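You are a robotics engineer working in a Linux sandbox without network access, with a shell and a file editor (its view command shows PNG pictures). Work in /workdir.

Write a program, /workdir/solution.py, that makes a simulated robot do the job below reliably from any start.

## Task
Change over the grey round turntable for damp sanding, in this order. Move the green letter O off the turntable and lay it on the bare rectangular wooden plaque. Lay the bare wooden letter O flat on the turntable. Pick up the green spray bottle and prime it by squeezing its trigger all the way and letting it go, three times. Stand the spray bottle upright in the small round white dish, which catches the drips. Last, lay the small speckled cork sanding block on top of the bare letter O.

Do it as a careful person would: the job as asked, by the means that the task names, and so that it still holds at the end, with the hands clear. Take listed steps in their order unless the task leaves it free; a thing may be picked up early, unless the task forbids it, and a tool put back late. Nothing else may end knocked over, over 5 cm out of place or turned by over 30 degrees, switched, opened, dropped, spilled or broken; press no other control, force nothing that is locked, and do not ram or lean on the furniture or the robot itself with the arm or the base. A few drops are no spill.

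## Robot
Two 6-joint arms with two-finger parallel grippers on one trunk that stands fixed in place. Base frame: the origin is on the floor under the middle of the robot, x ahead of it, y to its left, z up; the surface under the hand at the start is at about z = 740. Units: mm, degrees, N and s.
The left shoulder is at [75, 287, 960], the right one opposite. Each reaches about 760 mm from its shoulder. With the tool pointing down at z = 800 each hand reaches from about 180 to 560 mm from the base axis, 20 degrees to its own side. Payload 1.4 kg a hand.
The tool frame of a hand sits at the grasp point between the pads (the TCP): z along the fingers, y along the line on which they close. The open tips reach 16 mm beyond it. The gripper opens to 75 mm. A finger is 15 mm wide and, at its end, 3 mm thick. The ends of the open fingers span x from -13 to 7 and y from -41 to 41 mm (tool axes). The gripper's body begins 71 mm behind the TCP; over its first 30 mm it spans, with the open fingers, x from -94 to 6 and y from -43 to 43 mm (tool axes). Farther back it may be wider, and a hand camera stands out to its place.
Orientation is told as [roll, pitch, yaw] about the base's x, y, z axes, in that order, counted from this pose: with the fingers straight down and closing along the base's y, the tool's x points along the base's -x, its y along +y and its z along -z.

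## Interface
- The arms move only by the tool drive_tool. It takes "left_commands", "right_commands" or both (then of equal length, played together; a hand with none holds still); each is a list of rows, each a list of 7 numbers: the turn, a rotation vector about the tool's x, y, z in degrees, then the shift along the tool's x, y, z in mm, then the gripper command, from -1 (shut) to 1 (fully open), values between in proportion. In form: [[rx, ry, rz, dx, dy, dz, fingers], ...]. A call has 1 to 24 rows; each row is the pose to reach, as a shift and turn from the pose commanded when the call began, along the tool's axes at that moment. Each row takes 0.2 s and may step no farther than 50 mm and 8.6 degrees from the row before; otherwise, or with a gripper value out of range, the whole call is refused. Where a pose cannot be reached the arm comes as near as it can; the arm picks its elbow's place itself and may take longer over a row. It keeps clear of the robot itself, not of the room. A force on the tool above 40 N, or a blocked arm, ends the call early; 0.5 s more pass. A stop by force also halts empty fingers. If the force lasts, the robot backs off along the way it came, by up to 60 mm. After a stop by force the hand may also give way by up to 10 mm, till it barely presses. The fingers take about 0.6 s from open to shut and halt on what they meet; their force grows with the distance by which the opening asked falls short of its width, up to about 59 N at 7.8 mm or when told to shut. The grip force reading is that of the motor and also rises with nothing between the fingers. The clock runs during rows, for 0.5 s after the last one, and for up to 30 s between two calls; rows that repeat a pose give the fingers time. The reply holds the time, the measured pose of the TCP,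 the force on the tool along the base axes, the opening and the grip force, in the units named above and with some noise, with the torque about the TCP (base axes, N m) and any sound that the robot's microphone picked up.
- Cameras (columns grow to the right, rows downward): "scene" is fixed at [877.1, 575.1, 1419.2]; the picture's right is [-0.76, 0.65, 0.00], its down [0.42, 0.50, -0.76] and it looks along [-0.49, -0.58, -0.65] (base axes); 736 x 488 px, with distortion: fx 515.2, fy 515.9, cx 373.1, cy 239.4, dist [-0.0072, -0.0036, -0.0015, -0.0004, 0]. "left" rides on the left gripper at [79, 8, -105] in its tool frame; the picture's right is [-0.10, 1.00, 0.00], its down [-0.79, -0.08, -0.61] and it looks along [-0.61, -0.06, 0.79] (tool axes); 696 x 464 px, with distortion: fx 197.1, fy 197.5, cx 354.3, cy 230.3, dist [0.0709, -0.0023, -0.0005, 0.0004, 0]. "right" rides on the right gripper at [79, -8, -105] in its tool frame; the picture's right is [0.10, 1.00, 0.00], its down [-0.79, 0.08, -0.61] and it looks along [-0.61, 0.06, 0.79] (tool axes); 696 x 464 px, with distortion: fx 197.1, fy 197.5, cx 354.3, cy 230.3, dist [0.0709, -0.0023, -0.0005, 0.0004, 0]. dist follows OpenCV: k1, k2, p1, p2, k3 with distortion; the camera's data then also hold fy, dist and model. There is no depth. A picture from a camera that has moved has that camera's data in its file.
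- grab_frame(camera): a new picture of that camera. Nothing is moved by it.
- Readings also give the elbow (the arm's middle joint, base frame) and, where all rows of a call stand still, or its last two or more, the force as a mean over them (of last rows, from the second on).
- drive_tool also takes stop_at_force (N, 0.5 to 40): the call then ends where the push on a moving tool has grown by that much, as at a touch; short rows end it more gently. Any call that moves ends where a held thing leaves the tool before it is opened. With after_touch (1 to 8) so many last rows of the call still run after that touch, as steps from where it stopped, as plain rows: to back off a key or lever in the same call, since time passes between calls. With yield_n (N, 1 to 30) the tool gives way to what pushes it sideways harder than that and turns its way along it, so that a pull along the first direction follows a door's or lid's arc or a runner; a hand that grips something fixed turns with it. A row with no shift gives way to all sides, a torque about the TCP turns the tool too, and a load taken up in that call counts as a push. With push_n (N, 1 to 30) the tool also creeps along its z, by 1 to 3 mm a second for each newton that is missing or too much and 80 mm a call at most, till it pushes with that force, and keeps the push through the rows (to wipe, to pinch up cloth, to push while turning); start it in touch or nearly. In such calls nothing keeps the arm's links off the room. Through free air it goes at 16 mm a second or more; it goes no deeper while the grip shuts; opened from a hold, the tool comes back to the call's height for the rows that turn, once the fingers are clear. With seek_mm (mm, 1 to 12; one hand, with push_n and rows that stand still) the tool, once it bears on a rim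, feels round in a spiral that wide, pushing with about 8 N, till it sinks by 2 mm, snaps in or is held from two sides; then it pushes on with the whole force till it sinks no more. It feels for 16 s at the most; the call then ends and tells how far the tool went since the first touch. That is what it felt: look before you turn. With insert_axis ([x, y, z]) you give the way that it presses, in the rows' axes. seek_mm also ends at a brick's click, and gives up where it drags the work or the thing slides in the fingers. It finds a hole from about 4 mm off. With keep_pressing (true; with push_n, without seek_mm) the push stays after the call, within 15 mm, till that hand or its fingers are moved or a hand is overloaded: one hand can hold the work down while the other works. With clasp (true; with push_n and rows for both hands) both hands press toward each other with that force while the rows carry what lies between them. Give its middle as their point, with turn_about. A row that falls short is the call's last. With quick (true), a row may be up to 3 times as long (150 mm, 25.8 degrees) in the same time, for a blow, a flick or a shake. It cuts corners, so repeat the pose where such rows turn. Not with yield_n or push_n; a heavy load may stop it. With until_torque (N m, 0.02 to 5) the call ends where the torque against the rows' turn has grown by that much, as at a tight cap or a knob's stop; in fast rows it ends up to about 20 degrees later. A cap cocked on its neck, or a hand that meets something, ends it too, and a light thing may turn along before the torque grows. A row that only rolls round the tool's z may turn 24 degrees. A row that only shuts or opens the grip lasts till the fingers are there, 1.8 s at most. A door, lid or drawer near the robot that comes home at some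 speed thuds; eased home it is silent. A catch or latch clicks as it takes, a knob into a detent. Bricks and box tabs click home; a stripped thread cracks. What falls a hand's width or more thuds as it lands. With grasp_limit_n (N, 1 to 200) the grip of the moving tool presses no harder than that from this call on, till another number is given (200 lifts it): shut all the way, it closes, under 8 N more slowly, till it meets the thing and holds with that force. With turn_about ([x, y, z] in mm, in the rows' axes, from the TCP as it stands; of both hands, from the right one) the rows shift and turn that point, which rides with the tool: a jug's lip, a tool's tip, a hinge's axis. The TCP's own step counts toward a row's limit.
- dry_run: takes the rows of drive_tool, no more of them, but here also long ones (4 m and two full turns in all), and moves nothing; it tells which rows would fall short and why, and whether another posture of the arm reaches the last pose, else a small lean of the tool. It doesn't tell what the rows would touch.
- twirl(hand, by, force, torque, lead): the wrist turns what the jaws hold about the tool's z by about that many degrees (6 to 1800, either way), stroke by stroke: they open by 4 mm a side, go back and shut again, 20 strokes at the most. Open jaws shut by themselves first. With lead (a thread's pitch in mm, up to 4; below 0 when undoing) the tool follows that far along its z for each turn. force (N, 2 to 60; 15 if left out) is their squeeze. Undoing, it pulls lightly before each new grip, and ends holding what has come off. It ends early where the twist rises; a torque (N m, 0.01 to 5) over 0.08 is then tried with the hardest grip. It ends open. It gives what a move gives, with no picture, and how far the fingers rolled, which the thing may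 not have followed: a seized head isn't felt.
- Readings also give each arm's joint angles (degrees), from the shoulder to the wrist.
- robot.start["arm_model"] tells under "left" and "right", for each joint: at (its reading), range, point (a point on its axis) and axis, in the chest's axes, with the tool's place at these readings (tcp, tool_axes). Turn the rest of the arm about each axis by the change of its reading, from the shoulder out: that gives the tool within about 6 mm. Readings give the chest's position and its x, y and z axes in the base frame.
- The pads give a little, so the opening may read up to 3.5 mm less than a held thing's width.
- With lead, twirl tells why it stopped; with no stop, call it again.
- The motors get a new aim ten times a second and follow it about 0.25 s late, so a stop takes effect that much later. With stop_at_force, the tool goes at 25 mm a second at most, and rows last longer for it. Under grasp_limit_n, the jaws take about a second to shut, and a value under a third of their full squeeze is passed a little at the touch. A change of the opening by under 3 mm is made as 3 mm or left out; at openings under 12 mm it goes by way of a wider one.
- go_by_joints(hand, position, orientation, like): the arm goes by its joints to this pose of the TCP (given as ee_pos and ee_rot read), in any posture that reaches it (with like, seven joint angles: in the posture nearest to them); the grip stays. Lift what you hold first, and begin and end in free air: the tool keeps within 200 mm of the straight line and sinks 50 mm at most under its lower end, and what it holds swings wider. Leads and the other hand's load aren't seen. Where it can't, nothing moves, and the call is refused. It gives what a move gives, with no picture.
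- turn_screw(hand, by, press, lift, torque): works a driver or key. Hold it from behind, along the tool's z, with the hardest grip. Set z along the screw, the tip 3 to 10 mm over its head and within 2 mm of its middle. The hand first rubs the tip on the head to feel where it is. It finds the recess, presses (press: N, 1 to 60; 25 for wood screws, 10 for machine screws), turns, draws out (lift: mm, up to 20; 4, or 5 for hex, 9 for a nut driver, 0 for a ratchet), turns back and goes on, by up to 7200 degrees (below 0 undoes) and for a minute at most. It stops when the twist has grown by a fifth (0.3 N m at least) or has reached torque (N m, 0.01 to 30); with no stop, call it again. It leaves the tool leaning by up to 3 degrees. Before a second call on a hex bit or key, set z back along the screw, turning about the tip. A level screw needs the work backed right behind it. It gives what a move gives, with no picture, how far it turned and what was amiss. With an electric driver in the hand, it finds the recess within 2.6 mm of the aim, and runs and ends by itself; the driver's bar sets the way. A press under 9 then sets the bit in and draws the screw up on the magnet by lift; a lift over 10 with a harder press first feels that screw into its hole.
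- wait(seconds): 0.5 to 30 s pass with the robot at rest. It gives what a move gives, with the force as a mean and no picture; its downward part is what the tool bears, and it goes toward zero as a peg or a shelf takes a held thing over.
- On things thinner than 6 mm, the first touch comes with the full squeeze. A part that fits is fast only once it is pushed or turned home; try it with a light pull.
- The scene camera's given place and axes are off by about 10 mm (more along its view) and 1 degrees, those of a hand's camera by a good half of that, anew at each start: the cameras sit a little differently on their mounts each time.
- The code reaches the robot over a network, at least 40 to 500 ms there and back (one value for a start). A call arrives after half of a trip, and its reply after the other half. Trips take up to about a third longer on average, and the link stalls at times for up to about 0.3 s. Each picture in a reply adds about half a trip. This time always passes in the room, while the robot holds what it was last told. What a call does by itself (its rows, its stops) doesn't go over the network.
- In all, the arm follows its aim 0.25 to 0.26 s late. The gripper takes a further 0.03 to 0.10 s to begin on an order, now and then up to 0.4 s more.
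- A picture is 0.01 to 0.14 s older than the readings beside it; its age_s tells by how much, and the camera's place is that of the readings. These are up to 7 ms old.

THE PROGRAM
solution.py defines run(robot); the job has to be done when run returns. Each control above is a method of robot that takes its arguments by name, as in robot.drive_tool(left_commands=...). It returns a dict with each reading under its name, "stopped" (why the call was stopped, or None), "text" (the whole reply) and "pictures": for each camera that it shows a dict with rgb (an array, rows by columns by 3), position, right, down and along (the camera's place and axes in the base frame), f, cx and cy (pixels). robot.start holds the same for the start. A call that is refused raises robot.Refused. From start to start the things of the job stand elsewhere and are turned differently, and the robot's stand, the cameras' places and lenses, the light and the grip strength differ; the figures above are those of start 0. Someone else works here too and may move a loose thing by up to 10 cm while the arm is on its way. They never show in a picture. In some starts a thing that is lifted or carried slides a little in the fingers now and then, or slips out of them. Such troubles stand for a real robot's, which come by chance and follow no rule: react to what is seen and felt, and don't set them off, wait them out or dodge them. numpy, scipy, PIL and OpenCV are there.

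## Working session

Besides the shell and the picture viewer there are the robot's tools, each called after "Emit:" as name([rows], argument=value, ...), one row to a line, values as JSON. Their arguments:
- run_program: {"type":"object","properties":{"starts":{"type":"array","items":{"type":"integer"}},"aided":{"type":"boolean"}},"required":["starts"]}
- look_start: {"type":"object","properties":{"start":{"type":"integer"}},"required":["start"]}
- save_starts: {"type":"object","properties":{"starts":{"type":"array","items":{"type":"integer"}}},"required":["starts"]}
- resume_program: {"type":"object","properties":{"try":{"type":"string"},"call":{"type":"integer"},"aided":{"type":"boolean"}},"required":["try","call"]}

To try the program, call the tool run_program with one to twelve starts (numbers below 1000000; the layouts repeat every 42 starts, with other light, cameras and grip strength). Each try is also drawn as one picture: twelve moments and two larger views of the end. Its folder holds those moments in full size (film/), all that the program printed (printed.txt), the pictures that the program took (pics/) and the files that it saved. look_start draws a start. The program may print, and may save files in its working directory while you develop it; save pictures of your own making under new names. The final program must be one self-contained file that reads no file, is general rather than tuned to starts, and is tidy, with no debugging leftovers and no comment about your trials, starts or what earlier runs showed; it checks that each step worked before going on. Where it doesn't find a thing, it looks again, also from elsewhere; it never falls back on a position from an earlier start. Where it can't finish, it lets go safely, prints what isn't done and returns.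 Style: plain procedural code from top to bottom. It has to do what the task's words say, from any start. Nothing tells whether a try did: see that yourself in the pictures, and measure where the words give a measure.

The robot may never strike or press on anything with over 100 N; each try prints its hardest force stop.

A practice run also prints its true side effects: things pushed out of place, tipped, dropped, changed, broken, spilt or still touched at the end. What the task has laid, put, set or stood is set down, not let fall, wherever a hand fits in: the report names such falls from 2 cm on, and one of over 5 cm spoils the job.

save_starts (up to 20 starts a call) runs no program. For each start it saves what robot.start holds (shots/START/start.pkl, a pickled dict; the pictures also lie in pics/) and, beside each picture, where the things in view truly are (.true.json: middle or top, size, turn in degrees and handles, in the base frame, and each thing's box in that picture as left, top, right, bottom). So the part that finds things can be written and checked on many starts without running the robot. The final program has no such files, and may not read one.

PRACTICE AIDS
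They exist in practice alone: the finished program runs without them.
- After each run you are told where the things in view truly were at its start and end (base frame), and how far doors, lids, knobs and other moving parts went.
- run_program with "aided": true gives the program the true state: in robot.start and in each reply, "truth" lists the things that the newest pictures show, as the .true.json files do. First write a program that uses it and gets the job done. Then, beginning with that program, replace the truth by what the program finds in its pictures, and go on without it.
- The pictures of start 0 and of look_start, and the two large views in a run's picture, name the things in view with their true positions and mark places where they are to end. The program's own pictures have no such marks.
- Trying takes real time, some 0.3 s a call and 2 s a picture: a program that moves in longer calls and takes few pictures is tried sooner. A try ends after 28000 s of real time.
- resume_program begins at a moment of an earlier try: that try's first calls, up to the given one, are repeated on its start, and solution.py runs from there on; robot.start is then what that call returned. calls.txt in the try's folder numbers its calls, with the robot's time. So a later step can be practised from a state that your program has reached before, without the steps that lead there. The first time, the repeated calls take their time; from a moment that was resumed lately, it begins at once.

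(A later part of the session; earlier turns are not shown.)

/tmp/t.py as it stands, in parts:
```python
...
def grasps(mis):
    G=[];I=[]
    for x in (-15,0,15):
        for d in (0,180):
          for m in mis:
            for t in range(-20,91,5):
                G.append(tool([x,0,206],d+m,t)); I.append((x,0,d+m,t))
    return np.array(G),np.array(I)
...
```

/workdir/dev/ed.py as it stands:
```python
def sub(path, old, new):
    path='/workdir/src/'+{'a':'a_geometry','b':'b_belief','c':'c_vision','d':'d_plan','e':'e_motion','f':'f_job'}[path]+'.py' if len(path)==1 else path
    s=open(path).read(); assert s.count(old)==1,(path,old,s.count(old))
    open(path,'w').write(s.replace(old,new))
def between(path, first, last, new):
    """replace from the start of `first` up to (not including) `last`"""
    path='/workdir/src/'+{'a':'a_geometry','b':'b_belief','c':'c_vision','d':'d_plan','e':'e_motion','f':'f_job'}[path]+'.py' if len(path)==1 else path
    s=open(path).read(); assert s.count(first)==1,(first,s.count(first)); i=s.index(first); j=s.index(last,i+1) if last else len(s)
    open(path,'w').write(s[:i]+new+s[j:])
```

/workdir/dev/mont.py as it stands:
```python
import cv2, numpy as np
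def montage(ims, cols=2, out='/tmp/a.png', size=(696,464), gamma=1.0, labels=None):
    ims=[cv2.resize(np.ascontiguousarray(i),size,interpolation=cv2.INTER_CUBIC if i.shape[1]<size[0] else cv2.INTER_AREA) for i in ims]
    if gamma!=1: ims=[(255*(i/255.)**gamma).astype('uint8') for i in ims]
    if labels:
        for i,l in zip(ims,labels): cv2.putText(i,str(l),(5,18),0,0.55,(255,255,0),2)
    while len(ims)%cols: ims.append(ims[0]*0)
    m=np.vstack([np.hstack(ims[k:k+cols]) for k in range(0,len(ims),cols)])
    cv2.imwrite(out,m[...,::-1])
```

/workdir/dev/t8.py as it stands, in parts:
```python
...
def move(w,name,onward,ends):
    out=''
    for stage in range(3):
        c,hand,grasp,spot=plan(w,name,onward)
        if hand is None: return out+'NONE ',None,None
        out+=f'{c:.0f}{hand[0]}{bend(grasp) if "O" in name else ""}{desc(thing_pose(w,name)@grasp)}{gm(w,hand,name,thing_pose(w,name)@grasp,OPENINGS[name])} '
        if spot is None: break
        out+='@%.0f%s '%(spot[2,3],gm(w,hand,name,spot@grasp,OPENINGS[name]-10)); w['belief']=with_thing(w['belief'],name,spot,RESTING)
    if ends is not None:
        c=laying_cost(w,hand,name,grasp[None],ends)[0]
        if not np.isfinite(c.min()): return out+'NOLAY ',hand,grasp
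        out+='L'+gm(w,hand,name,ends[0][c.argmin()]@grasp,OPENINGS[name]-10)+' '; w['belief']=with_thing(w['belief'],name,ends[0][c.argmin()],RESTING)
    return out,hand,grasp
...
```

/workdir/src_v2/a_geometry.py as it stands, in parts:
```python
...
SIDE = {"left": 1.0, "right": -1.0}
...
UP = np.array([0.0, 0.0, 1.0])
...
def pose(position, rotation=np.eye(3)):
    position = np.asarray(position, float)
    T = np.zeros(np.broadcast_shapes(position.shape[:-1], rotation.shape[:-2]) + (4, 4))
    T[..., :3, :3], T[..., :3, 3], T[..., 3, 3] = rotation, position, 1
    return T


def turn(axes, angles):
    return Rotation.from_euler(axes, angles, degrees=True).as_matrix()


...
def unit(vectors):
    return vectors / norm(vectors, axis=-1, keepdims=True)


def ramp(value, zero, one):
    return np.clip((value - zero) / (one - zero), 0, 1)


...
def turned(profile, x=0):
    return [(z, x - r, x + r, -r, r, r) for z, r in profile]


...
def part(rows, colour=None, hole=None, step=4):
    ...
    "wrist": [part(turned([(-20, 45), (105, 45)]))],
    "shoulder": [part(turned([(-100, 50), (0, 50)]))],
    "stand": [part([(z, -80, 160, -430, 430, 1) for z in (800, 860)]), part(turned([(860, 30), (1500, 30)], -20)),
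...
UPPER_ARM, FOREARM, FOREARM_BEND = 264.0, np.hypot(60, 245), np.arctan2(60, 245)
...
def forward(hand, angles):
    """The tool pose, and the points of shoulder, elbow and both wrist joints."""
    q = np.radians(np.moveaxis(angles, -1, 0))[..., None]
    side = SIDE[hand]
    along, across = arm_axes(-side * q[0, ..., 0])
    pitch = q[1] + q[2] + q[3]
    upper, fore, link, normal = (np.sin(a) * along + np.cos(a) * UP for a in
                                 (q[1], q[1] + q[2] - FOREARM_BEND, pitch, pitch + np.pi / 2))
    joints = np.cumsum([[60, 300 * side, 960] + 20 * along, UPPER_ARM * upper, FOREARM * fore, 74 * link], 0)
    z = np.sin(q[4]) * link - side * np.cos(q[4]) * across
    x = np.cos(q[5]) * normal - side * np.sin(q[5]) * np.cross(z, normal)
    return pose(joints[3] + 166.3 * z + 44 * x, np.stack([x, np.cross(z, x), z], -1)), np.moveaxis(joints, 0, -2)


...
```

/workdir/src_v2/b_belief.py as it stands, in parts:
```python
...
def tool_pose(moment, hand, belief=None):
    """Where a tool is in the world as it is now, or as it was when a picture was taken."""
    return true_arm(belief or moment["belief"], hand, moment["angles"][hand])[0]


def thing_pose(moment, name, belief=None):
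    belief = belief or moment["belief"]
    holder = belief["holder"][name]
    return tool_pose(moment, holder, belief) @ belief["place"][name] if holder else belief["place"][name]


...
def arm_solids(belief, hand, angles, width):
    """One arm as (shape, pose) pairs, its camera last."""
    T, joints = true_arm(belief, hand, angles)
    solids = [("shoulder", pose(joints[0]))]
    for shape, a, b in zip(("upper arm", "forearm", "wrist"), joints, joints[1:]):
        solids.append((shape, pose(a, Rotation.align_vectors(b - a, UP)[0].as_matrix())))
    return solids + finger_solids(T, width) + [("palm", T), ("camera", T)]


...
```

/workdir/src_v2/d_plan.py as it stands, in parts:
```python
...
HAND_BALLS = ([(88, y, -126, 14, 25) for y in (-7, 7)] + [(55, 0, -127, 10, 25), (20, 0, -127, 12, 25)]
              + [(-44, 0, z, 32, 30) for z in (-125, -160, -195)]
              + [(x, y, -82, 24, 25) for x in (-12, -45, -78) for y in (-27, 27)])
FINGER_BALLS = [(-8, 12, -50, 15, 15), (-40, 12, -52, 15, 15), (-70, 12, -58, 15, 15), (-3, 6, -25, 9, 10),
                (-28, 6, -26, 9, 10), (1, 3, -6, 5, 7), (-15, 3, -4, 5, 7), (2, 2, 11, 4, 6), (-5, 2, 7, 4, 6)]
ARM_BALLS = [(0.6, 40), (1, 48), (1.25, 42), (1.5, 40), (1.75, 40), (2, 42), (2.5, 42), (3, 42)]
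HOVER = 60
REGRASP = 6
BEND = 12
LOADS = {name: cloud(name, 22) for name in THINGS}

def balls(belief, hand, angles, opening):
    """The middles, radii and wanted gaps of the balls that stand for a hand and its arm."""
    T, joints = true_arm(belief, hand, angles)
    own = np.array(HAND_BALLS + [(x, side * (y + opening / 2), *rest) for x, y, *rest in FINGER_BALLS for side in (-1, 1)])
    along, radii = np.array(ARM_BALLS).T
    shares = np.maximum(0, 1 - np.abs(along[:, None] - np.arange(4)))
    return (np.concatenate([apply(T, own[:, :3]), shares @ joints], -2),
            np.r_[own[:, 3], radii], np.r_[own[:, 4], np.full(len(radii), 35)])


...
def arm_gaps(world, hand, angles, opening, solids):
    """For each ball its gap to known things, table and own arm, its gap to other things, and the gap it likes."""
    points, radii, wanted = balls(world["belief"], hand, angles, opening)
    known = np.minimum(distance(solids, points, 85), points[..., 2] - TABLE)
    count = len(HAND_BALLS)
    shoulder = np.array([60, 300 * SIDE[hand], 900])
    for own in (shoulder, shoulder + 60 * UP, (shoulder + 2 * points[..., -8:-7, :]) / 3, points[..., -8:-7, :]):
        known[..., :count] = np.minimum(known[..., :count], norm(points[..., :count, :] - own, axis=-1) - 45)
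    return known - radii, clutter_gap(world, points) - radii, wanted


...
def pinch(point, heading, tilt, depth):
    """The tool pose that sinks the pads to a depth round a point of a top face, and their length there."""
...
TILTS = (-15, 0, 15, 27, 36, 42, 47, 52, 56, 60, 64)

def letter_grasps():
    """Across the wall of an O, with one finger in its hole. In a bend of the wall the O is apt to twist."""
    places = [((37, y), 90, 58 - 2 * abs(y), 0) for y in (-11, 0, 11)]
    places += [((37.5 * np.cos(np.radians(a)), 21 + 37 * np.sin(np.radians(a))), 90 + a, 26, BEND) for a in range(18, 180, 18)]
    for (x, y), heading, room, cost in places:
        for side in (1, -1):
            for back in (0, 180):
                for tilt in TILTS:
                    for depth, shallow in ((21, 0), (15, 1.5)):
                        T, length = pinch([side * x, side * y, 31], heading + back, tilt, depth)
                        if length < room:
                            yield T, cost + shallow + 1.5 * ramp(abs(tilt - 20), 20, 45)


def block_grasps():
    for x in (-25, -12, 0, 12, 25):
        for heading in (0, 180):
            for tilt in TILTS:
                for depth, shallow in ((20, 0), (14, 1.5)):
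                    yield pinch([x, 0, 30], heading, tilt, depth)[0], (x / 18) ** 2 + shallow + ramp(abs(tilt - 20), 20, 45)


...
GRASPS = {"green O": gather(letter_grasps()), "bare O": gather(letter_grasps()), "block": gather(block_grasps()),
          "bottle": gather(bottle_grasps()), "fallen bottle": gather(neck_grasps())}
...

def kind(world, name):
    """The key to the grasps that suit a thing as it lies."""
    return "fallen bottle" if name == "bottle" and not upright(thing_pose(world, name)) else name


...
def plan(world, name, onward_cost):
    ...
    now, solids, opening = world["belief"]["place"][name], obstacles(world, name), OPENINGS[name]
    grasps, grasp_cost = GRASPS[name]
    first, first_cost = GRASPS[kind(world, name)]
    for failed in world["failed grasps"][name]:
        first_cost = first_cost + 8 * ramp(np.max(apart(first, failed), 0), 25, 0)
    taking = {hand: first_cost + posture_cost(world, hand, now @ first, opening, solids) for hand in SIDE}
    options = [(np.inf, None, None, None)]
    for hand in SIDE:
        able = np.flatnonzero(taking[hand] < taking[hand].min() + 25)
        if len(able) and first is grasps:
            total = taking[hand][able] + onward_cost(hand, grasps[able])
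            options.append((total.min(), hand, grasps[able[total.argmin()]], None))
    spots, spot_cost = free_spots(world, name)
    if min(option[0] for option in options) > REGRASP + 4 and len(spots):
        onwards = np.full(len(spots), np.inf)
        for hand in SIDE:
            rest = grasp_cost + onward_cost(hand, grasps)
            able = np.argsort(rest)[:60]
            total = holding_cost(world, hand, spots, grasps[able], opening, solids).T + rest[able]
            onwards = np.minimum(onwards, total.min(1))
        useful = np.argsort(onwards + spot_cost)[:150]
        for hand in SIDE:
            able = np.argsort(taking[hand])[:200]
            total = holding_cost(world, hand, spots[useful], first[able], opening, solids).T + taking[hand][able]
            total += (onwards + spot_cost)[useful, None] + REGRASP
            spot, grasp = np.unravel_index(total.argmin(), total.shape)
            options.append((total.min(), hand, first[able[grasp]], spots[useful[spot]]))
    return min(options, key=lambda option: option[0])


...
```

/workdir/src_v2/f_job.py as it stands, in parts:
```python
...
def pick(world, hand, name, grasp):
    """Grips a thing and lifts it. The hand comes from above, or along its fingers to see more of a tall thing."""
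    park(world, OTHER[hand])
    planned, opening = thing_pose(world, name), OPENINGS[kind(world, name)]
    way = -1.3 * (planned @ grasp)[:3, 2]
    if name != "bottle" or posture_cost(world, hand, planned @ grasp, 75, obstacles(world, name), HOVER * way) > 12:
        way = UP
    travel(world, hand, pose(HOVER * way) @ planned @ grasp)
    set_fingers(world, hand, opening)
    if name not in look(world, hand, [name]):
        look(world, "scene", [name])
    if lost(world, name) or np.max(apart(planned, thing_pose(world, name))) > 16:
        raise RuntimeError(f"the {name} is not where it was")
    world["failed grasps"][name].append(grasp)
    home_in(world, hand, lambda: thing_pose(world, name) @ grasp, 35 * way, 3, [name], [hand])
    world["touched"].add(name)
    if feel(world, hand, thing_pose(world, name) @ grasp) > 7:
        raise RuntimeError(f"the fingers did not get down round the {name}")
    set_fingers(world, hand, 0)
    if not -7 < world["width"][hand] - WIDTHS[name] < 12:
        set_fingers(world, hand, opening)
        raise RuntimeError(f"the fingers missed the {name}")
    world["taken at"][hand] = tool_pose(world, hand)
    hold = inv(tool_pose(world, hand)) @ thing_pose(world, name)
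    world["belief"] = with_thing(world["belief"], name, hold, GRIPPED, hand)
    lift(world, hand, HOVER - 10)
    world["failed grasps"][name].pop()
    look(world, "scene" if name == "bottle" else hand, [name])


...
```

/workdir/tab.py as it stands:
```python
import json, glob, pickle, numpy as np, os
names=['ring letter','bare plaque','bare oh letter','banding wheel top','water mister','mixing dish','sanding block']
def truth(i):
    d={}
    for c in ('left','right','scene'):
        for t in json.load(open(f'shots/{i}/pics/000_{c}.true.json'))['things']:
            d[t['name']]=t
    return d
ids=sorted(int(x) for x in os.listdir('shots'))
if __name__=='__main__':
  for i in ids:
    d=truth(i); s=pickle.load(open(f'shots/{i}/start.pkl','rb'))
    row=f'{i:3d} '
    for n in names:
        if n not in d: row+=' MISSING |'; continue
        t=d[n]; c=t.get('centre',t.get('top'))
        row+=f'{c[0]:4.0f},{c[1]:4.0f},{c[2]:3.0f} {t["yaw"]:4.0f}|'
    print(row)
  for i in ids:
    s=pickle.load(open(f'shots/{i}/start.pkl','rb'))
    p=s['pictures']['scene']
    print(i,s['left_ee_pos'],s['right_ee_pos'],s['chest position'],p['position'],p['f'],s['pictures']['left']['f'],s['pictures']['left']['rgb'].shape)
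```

```bash
cd /workdir; cat > /tmp/e.py <<'E'
import sys; sys.path.insert(0,'dev')
from ed import *
sub('a','''    """The tool pose, and the points of shoulder, elbow and both wrist joints."""''','''    """The tool pose, and the points of shoulder, elbow, both wrist joints and the end of the wrist's motor."""''')
sub('a','''    joints = np.cumsum([[60, 300 * side, 960] + 20 * along, UPPER_ARM * upper, FOREARM * fore, 74 * link], 0)
''','''    shoulder = [60, 300 * side, 960] + 20 * along
    joints = np.cumsum([shoulder, UPPER_ARM * upper, FOREARM * fore, 74 * link, -85 * normal], 0)
''')
sub('a','''    "shoulder": [part''','''    "motor": [part(turned([(20, 31), (85, 31)]))],
    "shoulder": [part''')
sub('b','''("upper arm", "forearm", "wrist"), joints''','''("upper arm", "forearm", "wrist", "motor"), joints''')
sub('d','''              + [(-44, 0, z, 32, 30) for z in (-125, -160, -195)]
''','''              + [(-44, 0, z, 32, 30) for z in (-125, -160, -195)] + [(-78, 0, -118, 20, 25)]
''')
sub('d','(2.5, 42), (3, 42)]','(2.5, 42), (3, 42), (3.7, 38)]')
sub('d','np.arange(4)))','np.arange(5)))')
sub('d','''    shoulder = np.array([60, 300 * SIDE[hand], 900])
    for own in (shoulder, shoulder + 60 * UP, (shoulder + 2 * points[..., -8:-7, :]) / 3, points[..., -8:-7, :]):
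''','''    shoulder, upper_arm = np.array([60, 300 * SIDE[hand], 900]), points[..., -len(ARM_BALLS), None, :]
    for own in (shoulder, shoulder + 60 * UP, (shoulder + 2 * upper_arm) / 3, upper_arm):
''')
between('d','def letter_grasps','def block_grasps','''def letter_grasps():
    """Across the wall of an O, with one finger in its hole.

    At a straight wall the hand may lean back from the O to reach farther. In a bend it has to come steeply.
    """
    for end, back, tilt in product((0, 180), (90, 270), TILTS):
        half = pose([0, 0, 0], turn("z", end))
        for y, (depth, lean, cost) in product((-11, 0, 11), ((21, 0, 0), (15, 0, 1.5), (18, 11, 5), (15, 21, 9))):
            T, length = pinch([0, y, depth / 2], back, tilt, depth)
            if length < 58 - 2 * abs(y):
                yield half @ pose([37, 0, 31 - depth / 2], turn("y", lean)) @ T, cost + 1.5 * ramp(abs(tilt - 20), 20, 45)
        for angle in range(30, 180, 30) if tilt < 30 else ():
            yield half @ pose([0, 21, 0], turn("z", angle)) @ pinch([37, 0, 31], back, tilt, 18)[0], 12


''')
sub('d','BEND = 12\n','')
sub('d','''def kind(world, name):''','''def squared(grasps):
    """What grasps become when the closing pads have turned the thing's upright sides flat against them."""
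    closing = grasps[..., :3, 1]
    righting = Rotation.from_rotvec(np.cross(closing, unit(closing * [1, 1, 0])))
    return pose(grasps[..., :3, 3], righting.as_matrix() @ grasps[..., :3, :3])


def kind(world, name):''')
sub('d','onward_cost(hand, grasps[able])','onward_cost(hand, squared(grasps[able]))')
sub('d','rest = grasp_cost + onward_cost(hand, grasps)','rest = grasp_cost + onward_cost(hand, squared(grasps))')
sub('d','spots[useful], first[able], opening','spots[useful], squared(first[able]), opening')
sub('f','hold = inv(tool_pose(world, hand)) @ thing_pose(world, name)','hold = inv(squared(inv(thing_pose(world, name)) @ tool_pose(world, hand)))')
E
python /tmp/e.py; head -58 src/a_geometry.py; sed -i "s/def bend(g): .*/def bend(g): return ('*' if abs(squared(g)[0,1])<0.99 else '')+('~%.0f'%np.degrees(np.arcsin(abs(g[2,1]))) if abs(g[2,1])>0.05 else '')/; s/        if spot is None: break/        grasp=squared(grasp)\n        if spot is None: break/" dev/t8.py
```

```text
"""Changes the turntable over for damp sanding.

The shapes of the things are fitted to the edges in the pictures. One Kalman filter holds their
places together with the errors of the cameras and of the arms' readings. Every grasp, set-down and
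path is chosen by reach and clearance, and every step is checked by touch and by sight.
Lengths are in mm, angles in degrees, poses are 4 x 4 matrices in the base frame.
"""
import cv2
import numpy as np
from numpy.linalg import inv, norm
from scipy.spatial.transform import Rotation

TABLE = 740.0
SIDE = {"left": 1.0, "right": -1.0}
OTHER = {"left": "right", "right": "left"}
UP = np.array([0.0, 0.0, 1.0])
DOWN = np.diag([-1.0, 1.0, -1.0])


# ---------------------------------------------------------------- poses

def pose(position, rotation=np.eye(3)):
    position = np.asarray(position, float)
    T = np.zeros(np.broadcast_shapes(position.shape[:-1], rotation.shape[:-2]) + (4, 4))
    T[..., :3, :3], T[..., :3, 3], T[..., 3, 3] = rotation, position, 1
    return T


def turn(axes, angles):
    return Rotation.from_euler(axes, angles, degrees=True).as_matrix()


def twist(x):
    """The pose of a shift and a rotation vector."""
    return pose(x[..., :3], Rotation.from_rotvec(x[..., 3:], degrees=True).as_matrix())


def untwist(T):
    return np.concatenate([T[..., :3, 3], Rotation.from_matrix(T[..., :3, :3]).as_rotvec(degrees=True)], -1)


def apply(T, points):
    return points @ np.swapaxes(T[..., :3, :3], -1, -2) + T[..., None, :3, 3]


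def apart(A, B):
    """Distance and angle between two poses."""
    x = untwist(inv(A) @ B)
    return norm(x[..., :3], axis=-1), norm(x[..., 3:], axis=-1)


def raised(T, height):
    return pose(height * UP) @ T


def pointing(position, heading, tilt, roll=0):
    """A tool pose whose fingers lean from straight down towards a heading."""
    return pose(position, turn("ZY", np.stack(np.broadcast_arrays(heading, -tilt), -1)) @ DOWN @ turn("z", roll))
```

```bash
cd /workdir; python - <<'E'
import sys; sys.path.insert(0,'dev')
from ed import *
sub('a','import cv2\n','from itertools import product\n\nimport cv2\n')
from load import *
print(len(GRASPS['green O'][0]))
for t in TILTS: print(t,[round(pinch([0,0,0],90,t,d)[1]) for d in (21,18,15)])
E
time python dev/t8.py > /tmp/new.txt; cat /tmp/new.txt
```

```text
552
-15 [46, 41, 37]
0 [30, 27, 24]
15 [25, 23, 21]
27 [25, 22, 20]
36 [25, 23, 20]
42 [27, 24, 21]
47 [29, 26, 21]
52 [32, 28, 24]
56 [35, 31, 25]
60 [39, 33, 28]
64 [44, 39, 32]
 0 26r~11t61 Lg10 >-24,24 a70 | 0rt27 L | 1lt45 p1 d0 | 1rt36 L | 6s
 1 9lt56 L >12,18 a40 | 1rt47 L | 1lt45 p1 d0 | 2rt52 L | 3s
 2 7rt27 @740 1lt47 L >0,6 a0 | 0rt36 L | 5lt75 p2 d1 | 6lt0 @740 0rt36 L | 10s
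 3 10rt36 @799 4lt60 L >0,-3 a0 | 0rt27 L | 2lt60 p1 d0 | 6lt36 @740 0rt36 L | 16s
 4 ASIDE 9lt40 L [600 240] 15rt52 @740g10 6lt52 L >-18,6 a5 | 0rt36 L | 3lt75 p1 d0 | 0rt47 L | 10s
 5 9rt36 @740 3lt52 L >6,0 a0 | 0rt27 L | 3lt65 p1 d0 | 0rt42 L | 15s
 6 4lt60 L >-0,9 a0 | 6rt52 L | 2lt45 p2 d0 | 5rt52 L | 2s
 7 7rt56 L >12,-3 a30 | 0rt27 L | 3rt70 p1 d0 | 0rt42 L | 4s
 8 2lt56 L >0,-21 a0 | 0rt47 L | 4lt45 p0 d0 | 2rt47 L | 3s
 9 10rt36 @740 4lt47 L >-24,12 a10 | 0rt27 L | 1lt55 p1 d0 | 0rt42 L | 6s
10 18lt60 L >18,-15 a30 | 3rt15 L | 4lt50 p4 d0 | 1rt42 L | 8s
11 2lt56 L >0,-3 a0 | 0rt27 L | 4lt70 p1 d0 | 0rt42 L | 4s
12 0lt36 L >0,0 a0 | 0lt27 L | 4lt25 p4 d0 | 5lt36c-2 L | 5s
13 8l~11t37 L >-0,-3 a10 | 0lt27 L | 4lt30 p3 d0 | 1lt36 L | 3s
14 ASIDE 5lt50 L [630 300] 10rt47 @740 4lt52 L >-12,0 a0 | 0rt36 L | 9lt50 p1 dinf | 0rt47 L | 5s
15 ASIDE 5lt70 L [720 210] 6lt60 L >12,-6 a0 | 0rt27 L | 3lt70 p1 d0 | 0rt42 L | 3s
16 6l~11t57 L >0,0 a0 | 2rt52 L | 1lt40 p1 d0 | 5rt52 L | 2s
17 9rt56 L >-12,6 a80 | 0rt27 L | 1lt45 p1 d0 | 0rt36 L | 3s
18 12rt60 L >0,-9 a70 | 3rt15 L | 4lt55 p3 d0 | 1rt42 L | 5s
19 21rt60 Lg10 >12,-18 a55 | 0rt27 L | 8rt45 @740 2lt60 p1 d0 | 0rt36 L | 17s
20 10rt56 L >-12,6 a75 | 0rt27 L | 1lt45 p1 d0 | 6lt0 @740 0rt42 L | 17s
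21 1lt36 L >0,0 a10 | 0lt0 L | 1lt45 p1 d0 | 1lt15 L | 3s
22 12rt60 L >0,0 a30 | 0rt27 L | 1lt45 p1 d0 | 0rt36 L | 7s
23 15rt47 @740 1lt42 L >0,0 a0 | 0rt36 L | 7rt45 @740 1lt45 p1 d0 | 7rt47 L | 9s
24 10rt36 @799 4lt60 L >0,0 a0 | 0rt36 L | 3lt35 p2 d0 | 0rt36 L | 13s
25 12rt60 L >-12,0 a50 | 5rt52 L | 1lt45 p1 d0 | 3rt52 L | 6s
26 1lt36 Lc0 >0,3 a0 | 0lt15 L | 8lt55 p4 d0 | 0lt27 L | 5s
27 10rt47 L >12,-9 a60 | 0rt15 L | 4lt50 p3 d0 | 0rt27 L | 8s
29 ASIDE 2lt75 L [750 240] 21lt60 Lm10 >-36,-3 a10 | 0rt27 L | 6lt75 p4 d0 | 0rt42 L | 9s
30 15rt60 L >-6,-12 a65 | 0rt27 L | 4lt35 p2 d0 | 0rt42 L | 10s
31 ASIDE 2lt75 L [750 270] 13rt47 @740 5lt52 L >-12,3 a5 | 0rt42 L | 6lt75 p4 d0 | 1rt47 L | 13s
32 2lt47 Lc1 >0,-15 a10 | 0lt27 L | 1lt45 p1 d0 | 5lt15 L | 3s
33 0lt15 L >0,0 a0 | 0lt15 L | 5lt55 p4 d0 | 0lt15 L | 6s
34 52l~21t66 Lg7m6 >-36,-3 a20 | 0rt27 L | 4lt45 p4 d0 | 0rt36 L | 9s
35 0lt42 L >-0,12 a0 | 0rt47 L | 3lt20 p3 d0 | 2lt47 L | 3s
36 0rt15 L >0,0 a0 | 1rt15 L | 1rt45 p1 d0 | 0rt0 L | 6s
37 NONE >-33,174 a4 | NONE | 6lt75 p3 d0 | 0rt15 L | 8s
38 11rt60 L >-12,9 a20 | 0rt27 L | 6lt40 p4 d1 | 0rt36 L | 4s
39 6lt15g8 L >-12,-3 a0 | 0lt27 L | 2lt45 p2 d0 | 5lt15 L | 3s
40 0lt27 L >0,0 a0 | 0lt15 L | 2lt35 p2 d0 | 0lt15 L | 6s
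41 0lt36 L >0,0 a0 | 0lt0 L | 2lt40 p1 d0 | 1lt15 L | 5s
real	2m21.386s
user	4m36.601s
sys	0m2.636s
```

```bash
cd /workdir; cat > /tmp/e.py <<'E'
import sys; sys.path.insert(0,'dev')
from ed import *
between('d','def letter_grasps','def block_grasps','''def letter_grasps():
    """Across the wall of an O, with one finger in its hole.

    At a straight wall the hand may lean back from the O to reach farther. In a bend, fingers that
    come in flat are apt to twist it.
    """
    holds = (21, 0, 0), (15, 0, 1.5), (18, 11, 5), (15, 21, 9)
    for end, heading, tilt, (depth, lean, cost) in product((0, 180), (90, 270), TILTS, holds):
        half = pose([0, 0, 0], turn("z", end))
        T, length = pinch([0, 0, depth / 2], heading, tilt, depth)
        cost += 1.5 * ramp(abs(tilt - 20), 20, 45)
        for y in (-16, -8, 0, 8, 16):
            if length < 60 - 2 * abs(y):
                yield half @ pose([37, y, 31 - depth / 2], turn("y", lean)) @ T, cost + (y / 16) ** 2
        for angle in range(18, 180, 18):
            if length < 26 and not lean:
                in_bend = half @ pose([0, 21, 0], turn("z", angle)) @ pose([37, 0, 31 - depth / 2])
                yield in_bend @ T, cost + 12 + 14 * ramp(tilt, 27, 56)


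''')
E
python /tmp/e.py; time python dev/t8.py 0 34 37 29 19 13 10 30 4 16
```

```text
 0 26r~11t61 Lg10 >-24,24 a70 | 0rt36 L | 1lt45 p1 d0 | 1rt36 L | 11s
34 55l~21t62 Lg11m3 >-36,-3 a20 | 0rt36 L | 4lt45 p4 d0 | 0rt36 L | 15s
37 ASIDE 12lt55 L [630 150] 77rt42 @740 65lt42 @740 64lt36 @740 NOLAY >262,87 a20 | 1rt42 L | 6lt75 p3 d0 | 1rt47 L | 17s
29 ASIDE 2lt75 L [750 240] 19lt60 Lm9 >-30,3 a15 | 0rt27 L | 6lt75 p4 d0 | 0rt36 L | 15s
19 21rt60 Lg10 >12,-18 a55 | 0rt27 L | 8rt45 @740 2lt60 p1 d0 | 0rt36 L | 29s
13 8l~11t37 L >-0,-3 a10 | 0lt27 L | 4lt30 p3 d0 | 1lt36 L | 5s
10 17lt60 L >12,-15 a30 | 3rt15 L | 4lt50 p4 d0 | 1rt42 L | 12s
30 15rt60 L >-6,-12 a65 | 0rt27 L | 4lt35 p2 d0 | 0rt42 L | 18s
 4 ASIDE 9lt40 L [600 240] 16rt52 @740g9 7lt52 L >-18,9 a5 | 0rt36 L | 3lt75 p1 d0 | 0rt47 L | 16s
16 7l~11t57 L >0,0 a0 | 3rt52 L | 1lt40 p1 d0 | 5rt52 L | 3s
real	1m13.458s
user	2m16.882s
sys	0m2.492s
```

```bash
cd /workdir; python - <<'E'
import sys; sys.path.insert(0,'dev')
from ed import *
sub('d','taking[hand].min() + 25','taking[hand].min() + 40')
sub('d','12 + 14 * ramp(tilt, 27, 56)','12 + 10 * ramp(tilt, 27, 56)')
E
time python dev/t8.py 0 34 37 19
```

```text
 0 26r~11t61 Lg10 >-24,24 a70 | 0rt36 L | 1lt45 p1 d0 | 1rt36 L | 10s
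34 55r*t56 Lg10m6 >-36,-3 a35 | 0rt36 L | 4lt45 p4 d0 | 0rt36 L | 14s
37 ASIDE 12lt55 L [630 150] 51r*t56 Lm5 >36,-18 a20 | 1rt42 L | 6lt75 p3 d0 | 1rt47 L | 10s
19 21rt60 Lg10 >12,-18 a55 | 0rt27 L | 8rt45 @740 2lt60 p1 d0 | 0rt36 L | 25s
real	0m39.473s
user	0m58.251s
sys	0m1.572s
```

```bash
cd /workdir; sed -i 's/12 + 10 \* ramp(tilt, 27, 56)/12 + 13 * ramp(tilt, 27, 56)/' src/d_plan.py; dev/mk.sh; cat src/c_vision.py
```

```text
1909 solution.py


# ---------------------------------------------------------------- pictures

def colour_maps(image):
    """How well each pixel suits each of the colours that the shapes name, from 0 to 1."""
    hue, rich, value = cv2.split(cv2.cvtColor(image, cv2.COLOR_RGB2HSV))
    glare = ramp(value, 0.8, 0.95)
    warm = ramp(hue, 14, 20) * ramp(hue - 14 * glare, 56, 48)
    tan = warm * ramp(rich, 0.15, 0.25) * ramp(value, 0.15, 0.27)
    light = image.mean(2)
    speckle = cv2.blur(np.abs(light - cv2.medianBlur(light, 5)) / (light + 0.1), (5, 5))
    maps = {"tan": tan, "cork": tan * (0.2 + 0.8 * ramp(speckle, 0.006, 0.012)),
            "orange": warm * ramp(rich, 0.45, 0.6) * ramp(value, 0.2, 0.3),
            "mint": ramp(hue, 105, 125) * ramp(hue, 190, 175) * ramp(rich, 0.1, 0.2) * ramp(value, 0.14, 0.25),
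            "green": ramp(hue, 90, 105) * ramp(hue, 160, 150) * ramp(rich, 0.1, 0.4) * ramp(value, 0.08, 0.14)}
    maps = {colour: np.maximum(suits, 0.4 * glare * ramp(rich, 0.45, 0.3)) for colour, suits in maps.items()}
    return {**maps, "white": ramp(rich, 0.3, 0.2) * ramp(value, 0.3, 0.6), "bright": ramp(value, 0.22, 0.45),
            "dark": ramp(value, 0.55, 0.4) * ramp(rich * value, 0.12, 0.07)}


def picture_pose(picture):
    axes = np.array([picture["right"], picture["down"], picture["along"]], float).T
    return pose(picture["position"], Rotation.from_matrix(axes).as_matrix())


def prepare(world, camera, picture):
    """A view: a picture with its colour maps, its lens and the arms' readings at its time."""
    image = cv2.GaussianBlur(np.float32(picture["rgb"]) / 255, (0, 0), 0.6)
    colours = colour_maps(image)
    if "block" in world["dropped"]:  # it may have come down with its smooth side up
        colours["cork"] = colours["tan"]
    T, mount = picture_pose(picture), world["mount"].get(camera)
    if camera in SIDE:
        world["angles"][camera] = backward(camera, T @ inv(mount))[0]
    return {"camera": camera, "image": image, "colours": colours, "pose": T, "mount": mount,
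            "angles": dict(world["angles"]), "width": dict(world["width"]),
            "focal": np.array([picture["f"], picture.get("fy", picture["f"])]),
            "centre": np.array([picture["cx"], picture["cy"]]), "lens": picture.get("dist", np.zeros(5))}


def project(view, points):
    """The pixels of points given in the camera's frame."""
    x, y = (np.clip(points[..., k] / np.maximum(points[..., 2], 1), -3, 3) for k in (0, 1))
    k1, k2, p1, p2, k3 = view["lens"]
    r = x * x + y * y
    gain = 1 + r * (k1 + r * (k2 + r * k3))
    bent = [x * gain + 2 * p1 * x * y + p2 * (r + 2 * x * x), y * gain + p1 * (r + 2 * y * y) + 2 * p2 * x * y]
    return np.stack(bent, -1) * view["focal"] + view["centre"]


def in_frame(view, pixels):
    return ((pixels > 3) & (pixels < np.array(view["image"].shape[1::-1]) - 4)).all(-1)


def sample(image, pixels):
    return cv2.remap(image, np.float32(pixels), None, cv2.INTER_LINEAR, borderMode=cv2.BORDER_REPLICATE)


def sample_colours(view, colours, pixels):
    """For each row of pixels, how well they suit that row's colour."""
    values = np.zeros(pixels.shape[:2], np.float32)
    for colour in set(colours):
        values[colours == colour] = sample(view["colours"][colour], pixels[colours == colour])
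    return values


def outline(shape, eye):
    """The edges that a shape shows to an eye: points, outward normals, whether it is a crease, colour."""
    found = []
    for piece in SHAPES[shape]:
        for points, normals in piece["skins"]:
            facing = (normals * (eye - points)).sum(-1)
            both = np.concatenate([points, normals, facing[..., None]], -1)
            for a, b in ((both, np.roll(both, 1, 1)), (both[:-1], both[1:])):
                flips = a[..., 6] * b[..., 6] < 0
                a, b = a[flips], b[flips]
                rim = a + (b - a) * a[:, 6:] / (a[:, 6:] - b[:, 6:])
                found.append((rim[:, :3], rim[:, 3:6], np.zeros(len(rim), bool), np.full(len(rim), piece["colour"])))
            for ring, up in ((0, -1), (-1, 1)):
                lid, side = up * (eye[2] - points[ring, :, 2]), facing[ring]
                crease, shown = (lid > 0) & (side > 0), (lid > 0) | (side > 0)
                out = np.abs(lid)[:, None] * normals[ring] + np.outer(np.where(crease, -side, abs(side)), up * UP)
                found.append((points[ring][shown], out[shown], crease[shown], np.full(shown.sum(), piece["colour"])))
    points, normals, crease, colour = (np.concatenate(column) for column in zip(*found))
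    return points, unit(normals), crease, colour


def expected_edges(belief, view, names):
    """The visible edges of some shapes in a picture, and how their pixels change with the state."""
    nearby = nudged(belief, np.vstack([np.zeros(STATES), 0.01 * np.eye(STATES)]))
    cameras = camera_pose(view, nearby)
    poses = {name: thing_pose(view, name, nearby) for name in names if name in belief["place"]}
    if view["camera"] in SIDE:
        fingers = finger_solids(tool_pose(view, view["camera"], nearby), view["width"][view["camera"]])
        poses.update({name: T for name, T in fingers if name in names})
    solids = all_solids(view, belief)
    columns = []
    for name, T in poses.items():
        seen_as = inv(cameras) @ T
        points, normals, crease, colour = outline(name, inv(seen_as[0])[:3, 3])
        keep = in_frame(view, project(view, apply(seen_as[0], points))) & ~(crease & (colour == "dark"))
        keep[keep] = ~hidden(solids, apply(T[0], points[keep]), cameras[0, :3, 3])
        if keep.sum() < 15:
            continue
        spots = apply(seen_as, points[keep])
        pixels = project(view, spots)
        away = norm(spots[0], axis=1)
        along = project(view, spots[0] + np.cross(spots[0] / away[:, None], normals[keep] @ seen_as[0, :3, :3].T))
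        across = (along - pixels[0])[:, ::-1] * [1, -1]
        scale = norm(across, axis=1) + 1e-9
        columns.append((np.full(keep.sum(), name), pixels[0], across / scale[:, None], crease[keep], colour[keep],
                        np.moveaxis(pixels[1:] - pixels[0], 0, -1) / 0.01, view["focal"][0] / spots[0, :, 2],
                        np.full(keep.sum(), keep.mean())))
    keys = "name", "pixel", "normal", "crease", "colour", "slope", "scale", "share"
    return dict(zip(keys, map(np.concatenate, zip(*columns))))


def match_edges(view, edges, pixels, reach):
    """Along each edge's normal, the offset of the best edge in the picture and how good that is."""
    steps = np.arange(-np.ceil(reach) - 3.5, np.ceil(reach) + 3.6, 0.5)
    line = pixels[:, None] + steps[:, None] * edges["normal"][:, None]
    shades, suits = sample(view["image"], line), sample_colours(view, edges["colour"], line)
    jump = norm(shades[:, 7:-5] - shades[:, 5:-7], axis=-1)
    contrast = jump / (jump + 0.02 + 0.03 * norm(shades[:, 6:-6], axis=-1))
    inner = (suits[:, :-12] + suits[:, 2:-10] + suits[:, 3:-9]) / 3
    outer = (suits[:, 12:] + suits[:, 10:-2] + suits[:, 9:-3]) / 3
    quality = contrast * (0.15 + 0.85 * inner) * np.where(edges["crease"][:, None], 0.6 * outer, 1 - 0.5 * outer)
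    quality = quality[:, 1:-1] * (jump[:, 1:-1] >= jump[:, 2:]) * (jump[:, 1:-1] >= jump[:, :-2])
    steps, rows = steps[7:-7], np.arange(len(pixels))
    best = (quality * np.exp(-0.5 * (steps / reach) ** 2)).argmax(1)
    a, b, c = (jump[rows, best + k] for k in range(3))
    return steps[best] + 0.5 * np.clip(0.5 * (a - c) / np.minimum(a - 2 * b + c, -1e-6), -0.5, 0.5), quality[rows, best]


def rim_score(view, colours, inner, outer):
    """For many tries side by side, how well pixels just inside and outside an outline suit it."""
    jump = norm(sample(view["image"], inner) - sample(view["image"], outer), axis=-1)
    inside, outside = sample_colours(view, colours, inner), sample_colours(view, colours, outer)
    return (jump / (jump + 0.12) * (0.1 + 0.9 * inside) * (1 - 0.6 * outside) * in_frame(view, inner)).mean(0)


def rough_step(view, edges, cov):
    """Where the belief is vague, a step of the state that brings the outlines onto their colours."""
    rng = np.random.default_rng(0)
    rim = np.flatnonzero(~edges["crease"])
    rim = rim[::1 + len(rim) // 400]
    root = np.linalg.cholesky(cov + 1e-9 * np.eye(STATES))
    _, size, ways = np.linalg.svd(edges["slope"][rim].reshape(-1, STATES) @ root, full_matrices=False)
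    ways = root @ ways[size > 1.5 * np.sqrt(len(rim))].T
    if not ways.size:
        return np.zeros(STATES)
    moves = edges["slope"][rim] @ ways
    middle, spread = np.zeros(ways.shape[1]), np.full(ways.shape[1], 1.4)
    for gap in (8, 6, 4, 3, 2.5):
        tries = middle + spread * rng.standard_normal((400, len(middle)))
        pixels = edges["pixel"][rim, None] + np.swapaxes(moves @ tries.T, 1, 2)
        aside = gap * edges["normal"][rim, None]
        score = rim_score(view, edges["colour"][rim], pixels - aside, pixels + aside) - 0.002 * (tries ** 2).sum(1)
        best = tries[np.argsort(-score)[:20]]
        middle, spread = best.mean(0), 1.2 * best.std(0)
    return ways @ middle


def fit(belief, view, names, rough=True):
    """The belief updated by the edges of some shapes, and for each the quality and the visible share."""
    known = inv(belief["cov"])
    step, information, marks = np.zeros(STATES), known, {}
    for reaches in ((), (8, 5, 4), (3, 2, 2))[not rough:]:
        edges = expected_edges(nudged(belief, step), view, names)
        if not edges:
            return belief, {}
        if not reaches:
            step = rough_step(view, edges, belief["cov"])
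            continue
        slope = np.einsum("nk,nks->ns", edges["normal"], edges["slope"])
        _, owner, counts = np.unique(edges["name"], return_inverse=True, return_counts=True)
        trust = 20 / np.maximum(counts, 80)[owner] / (0.3 ** 2 + (0.6 * edges["scale"]) ** 2)
        slack = np.maximum(1, 0.8 * edges["scale"])
        origin = step
        for reach in reaches:
            offset, quality = match_edges(view, edges, edges["pixel"] + edges["slope"] @ (step - origin), reach + 1)
            wanted = offset + slope @ step
            for _ in range(3):
                miss = (wanted - slope @ step) / slack
                weight = trust * quality / (1 + (miss / (0.35 * reach)) ** 2)
                information = known + slope.T @ (weight[:, None] * slope)
                step = np.linalg.solve(information, slope.T @ (weight * wanted))
        agrees = quality * ramp(np.abs(wanted - slope @ step) / slack, 1.6, 0.6)
        for name in set(edges["name"]):
            own = edges["name"] == name
            marks[name] = agrees[own].sum() / np.where(edges["crease"][own], 0.6, 1).sum(), edges["share"][own][0]
    return {**nudged(belief, step), "cov": inv(information)}, marks


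# ---------------------------------------------------------------- finding things

CELL, TILE = 5.0, 12
FIELD = pose([-120, -840, 0])[:3, 3] + CELL * np.moveaxis(np.mgrid[:18 * TILE, :28 * TILE, :1][..., 0], 0, -1)
LYING = [pose([0, 0, 23.5], turn("x", side)) @ pose([0, 0, -90]) for side in (98, -98)]
RESTS = {name: [pose([0, 0, 0], turn("z", heading)) for heading in headings] for name, headings in
         {"turntable": [0], "dish": [0], "bottle": range(0, 360, 30),
          **dict.fromkeys(["green O", "bare O", "plaque", "block"], range(0, 180, 12))}.items()}
FALLEN = [pose([0, 0, 0], turn("z", heading)) @ T for T in LYING for heading in range(0, 360, 12)]
SURE = {"turntable": 0.38, "green O": 0.42, "bottle": 0.33, "bare O": 0.47, "dish": 0.46, "plaque": 0.48, "block": 0.48}
LIKELY = 0.55  # the part of such a merit that bears out a place where a thing is expected
COARSEST = 4.0  # mm a pixel, beyond which a picture is not searched


def charted(chart, points):
    """What a map of the field says at some points."""
    cell = np.clip(np.rint((points[..., :2] - FIELD[0, 0, :2]) / CELL), 0, np.array(chart.shape) - 1).astype(int)
    return chart[cell[..., 0], cell[..., 1]]


def candidates(belief, view, name, rests, near):
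    """The poses, tile by tile over the table, at which a thing's outline suits the picture best."""
    camera = camera_pose(view, belief)
    spots = FIELD + ground(belief, name, FIELD)[..., None] * UP
    body = SHAPES[name][0]
    middle = spots + apply(rests[0], (body["low"] + body["high"])[None] / 2)[0, 2] * UP
    pixels = project(view, apply(inv(camera), middle))
    suits = cv2.blur(sample(view["colours"][body["colour"]], pixels) * in_frame(view, pixels), (13, 13))
    others = [(other, T) for other, T in belief["place"].items()
              if not belief["holder"][other] and name not in CARRIERS.get(other, ())]
    allowed = (suits > 0.25) & (distance(others, spots + 25 * UP) > 8)
    allowed &= norm(spots - camera[:3, 3], axis=-1) < COARSEST * view["focal"][0]
    if near is not None:
        allowed &= norm(FIELD[..., :2] - near[:2], axis=-1) < 170
    tiles = np.c_[np.argwhere(allowed) // TILE, spots[allowed][:, 2]]
    found = []
    for tile in np.unique(tiles, axis=0):
        places = spots[allowed][(tiles == tile).all(1)]
        for rest in rests:
            points, normals, crease, colour = outline(name, apply(inv(rest), camera[None, :3, 3] - places.mean(0))[0])
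            rim = np.flatnonzero(~crease)
            rim = rim[::1 + len(rim) // 80]
            inner, outer = (project(view, apply(inv(camera), apply(rest, points[rim] + side * normals[rim])[:, None] + places))
                            for side in (-4, 4))
            score = rim_score(view, colour[rim], inner, outer)
            found.append((score.max(), pose(places[score.argmax()]) @ rest))
    chosen = []
    for _, T in sorted(found, key=lambda item: -item[0])[:60]:
        if all(np.max(np.divide(apart(T, other), (15, 20))) > 1 for other in chosen):
            chosen.append(T)
    return chosen[:7]


def face_points(name):
    """Points all over the face that tells a thing: its top, or the bottle's shoulder."""
    body = SHAPES[name][0]
    if name == "bottle":
        points = body["skins"][0][0].reshape(-1, 3)
        return points[(points[:, 2] > 85) & (points[:, 2] < 135)]
    points = (FIELD[:45, :45] - FIELD[22, 22]).reshape(-1, 3) + body["high"][2] * UP
    return points[part_distance(body, points - 4.5 * UP) < -4]


FACES = {name: face_points(name) for name in THINGS}


def face_evidence(belief, view, name):
    """How much of a thing's face has its colour in a picture, from 0 to 1."""
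    camera, T = camera_pose(view, belief), thing_pose(view, name, belief)
    points = apply(T, FACES[name])
    pixels = project(view, apply(inv(camera), points))
    pixels = pixels[in_frame(view, pixels) & ~hidden(all_solids(view, belief), points, camera[:3, 3])][None]
    above = np.array([thing_pose(view, other, belief)[:3, 3] - T[:3, 3] for other in belief["place"]])
    shaded = ((norm(above[:, :2], axis=1) < 70) & (above[:, 2] > 5)).any()
    if pixels.shape[1] < 20 or (shaded and name in ("plaque", "dish")):
        return 0.7
    suits = ramp(np.mean(sample(view["colours"][SHAPES[name][0]["colour"]], pixels) > 0.35), 0.45, 0.9)
    if name == "plaque":
        shades = sample(view["image"], pixels)[0]
        usual = np.median(shades, 0)
        suits *= ramp(np.mean(norm(shades - usual, axis=1) < 0.15 * norm(usual)), 0.3, 0.85)
    return suits


def judge(belief, view, name, marks):
    """How well a picture bears out a thing's place, and how well it shows that place, both from 0 to 1."""
    if name not in marks:
        return 0, 0
    quality, share = marks[name]
    coarseness = norm(camera_pose(view, belief)[:3, 3] - thing_pose(view, name, belief)[:3, 3]) / view["focal"][0]
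    return (quality * ramp(share, 0, 0.35) * (0.3 + 0.7 * face_evidence(belief, view, name)),
            ramp(share, 0.15, 0.45) * ramp(coarseness, COARSEST, 0.7 * COARSEST))


def try_place(belief, view, name, T, doubt, rough=False):
    """A thing fitted to a picture from a guess: how good the fit is, and its place."""
    trial, marks = fit(with_thing(belief, name, T, doubt, belief["holder"].get(name)), view, [name], rough)
    return judge(trial, view, name, marks)[0], trial["place"][name]


def search(world, belief, view, name, anywhere):
    """The best fit of a thing where it is believed to be, else around there or all over the table."""
    found = [(0, None)]
    place = belief["place"].get(name)
    if belief["holder"].get(name):
        for droop in (0, -12, 12, -25, 25):
            found.append(try_place(belief, view, name, pose([0, 0, 0], turn("y", droop)) @ place, GRIPPED, True))
            if found[-1][0] > SURE[name] + 0.1:
                break
        return max(found, key=lambda item: item[0])
    if place is not None:
        found.append(try_place(belief, view, name, place, doubt_at_rest(name, place), True))
    near = None if anywhere or place is None else place[:3, 3]
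    for rests in [RESTS[name]] + [FALLEN] * (name == "bottle" and name in world["touched"]):
        if max(quality for quality, _ in found) < SURE[name] + 0.12:
            for T in candidates(without(belief, name), view, name, rests, near):
                quality, T = try_place(belief, view, name, T, doubt_at_rest(name, T))
                found.append((quality - 0.12 * (charted(world["clutter gap"], T[:3, 3]) < 0), T))
    return max(found, key=lambda item: item[0])


def drifted(world, view):
    """The belief grown less sure since the last picture."""
    belief, drift = world["belief"], np.zeros(STATES)
    for hand in SIDE:
        moved = np.abs(view["angles"][hand] - world["last angles"][hand]).max()
        drift[SLOT[hand]] = np.multiply(ARM_DRIFT, min(1, 0.2 + moved / 25))
    for name, holder in belief["holder"].items():
        drift[SLOT[name]] = GRIP_DRIFT if holder else REST_DRIFT
    world["last angles"] = view["angles"]
    return {**belief, "cov": belief["cov"] + np.diag(drift ** 2)}


def lost(world, name):
    return world["credit"][name] < LIKELY * SURE[name]


def vouched_for(world, name):
    """Whether what has been laid on a thing is still seen there, so that the thing itself must be beneath it."""
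    places = world["belief"]["place"]
    loads = [load for load in world["touched"] if name in CARRIERS[load] and not world["belief"]["holder"][load]]
    return any(norm((places[load] - places[name])[:2, 3]) < 50 and not lost(world, load) for load in loads)


def study(world, view, wanted=(), anywhere=False):
    """Updates the belief by a picture, finds anew what has moved, and returns the things recognised.

    A thing's credit is the best merit that it has had in its place, until a picture shows it missing there.
    A hand's camera sees too little of a bottle that hangs from that same hand.
    """
    belief = drifted(world, view)
    things = [name for name in THINGS if (name, belief["holder"].get(name)) != ("bottle", view["camera"])]
    fitted, marks = fit(belief, view, things + FINGERS)
    good = [name for name, (quality, _) in marks.items()
            if quality > (LIKELY * SURE[name] if name in THINGS and not belief["holder"][name] else 0.18)]
    belief = fitted if len(good) == len(marks) else fit(belief, view, good)[0]
    seen = []
    for name in things:
        quality, telling = judge(fitted, view, name, marks)
        credit = max(quality, world["credit"][name] * (1 - telling * ramp(quality / SURE[name], 0.45, 0.2)))
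        if vouched_for(world, name):
            credit = max(credit, world["credit"][name])
        elif name in wanted or (telling > 0.5 and quality < LIKELY * SURE[name]):
            better, place = search(world, belief, view, name, anywhere and name in wanted)
            holder = belief["holder"].get(name)
            if holder or (telling > 0.5 and better and apart(place, belief["place"][name])[0] < 50):
                rival = quality + (0.15 if holder else 0.08)
            else:
                rival = credit + 0.08 if anywhere or credit < LIKELY * SURE[name] else np.inf
            if better > max(SURE[name], rival):
                doubt = GRIPPED if holder else np.multiply(doubt_at_rest(name, place), [3, 3, 1, 1, 1, 2.5])
                belief = with_thing(belief, name, place, doubt, holder)
                belief = fit(belief, view, [name], rough=False)[0]
                quality, credit, world["witnesses"][name] = better, better, set()
        if quality > LIKELY * SURE[name]:
            seen.append(name)
        if quality > SURE[name]:
            world["witnesses"][name].add(view["camera"])
        world["credit"][name] = credit
    world["belief"] = belief
    return seen


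def bare_table(belief, view):
    """The cells of the field that a picture shows as bare table."""
    camera = camera_pose(view, belief)
    points = FIELD + (TABLE + 16) * UP
    pixels = project(view, apply(inv(camera), points))
    free = in_frame(view, pixels) & (sample(view["colours"]["dark"], pixels) > 0.5)
    free &= norm(points - camera[:3, 3], axis=-1) < COARSEST * view["focal"][0]
    free[free] = ~hidden(all_solids(view, belief), points[free], camera[:3, 3])
    return free


def signed_gap(mask):
    """For each cell of the field, how far it lies outside a region."""
    mask = np.uint8(mask)
    return CELL * (cv2.distanceTransform(1 - mask, cv2.DIST_L2, 5) - cv2.distanceTransform(mask, cv2.DIST_L2, 5) - 0.5)


def hull_gap(points):
    """For each cell of the field, how far it lies outside the convex hull of some points."""
    area = np.zeros(FIELD.shape[:2], np.uint8)
    cells = np.int32((points[:, :2] - FIELD[0, 0, :2])[:, ::-1] / CELL)
    return signed_gap(cv2.fillConvexPoly(area, cv2.convexHull(cells), 1))


def chart_table(world):
    """Maps where other things may stand, and where there is surely table.

    The table's edge runs between the robot and the job's things, so there is table among and just behind them.
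    """
    clutter = ~np.any([bare_table(world["belief"], view) for view in world["views"]], 0)
    places, feet = world["belief"]["place"], []
    for name, T in places.items():
        clutter &= side_distance(SHAPES[name][0]["rows"], apply(inv(T), FIELD + (T[2, 3] + 27) * UP)) > 9
        feet += [point for point in apply(T, cloud(name, 6)) if point[2] < T[2, 3] + 1 < TABLE + 20]
    world["clutter gap"] = signed_gap(cv2.morphologyEx(np.uint8(clutter), cv2.MORPH_OPEN, np.ones((3, 3))))
    world["outside"] = hull_gap(np.array([T[:3, 3] for T in places.values()]))
    world["off table"] = hull_gap(np.vstack([feet, feet + 250 * unit(np.array(feet) * [1, 1, 0])]))
```

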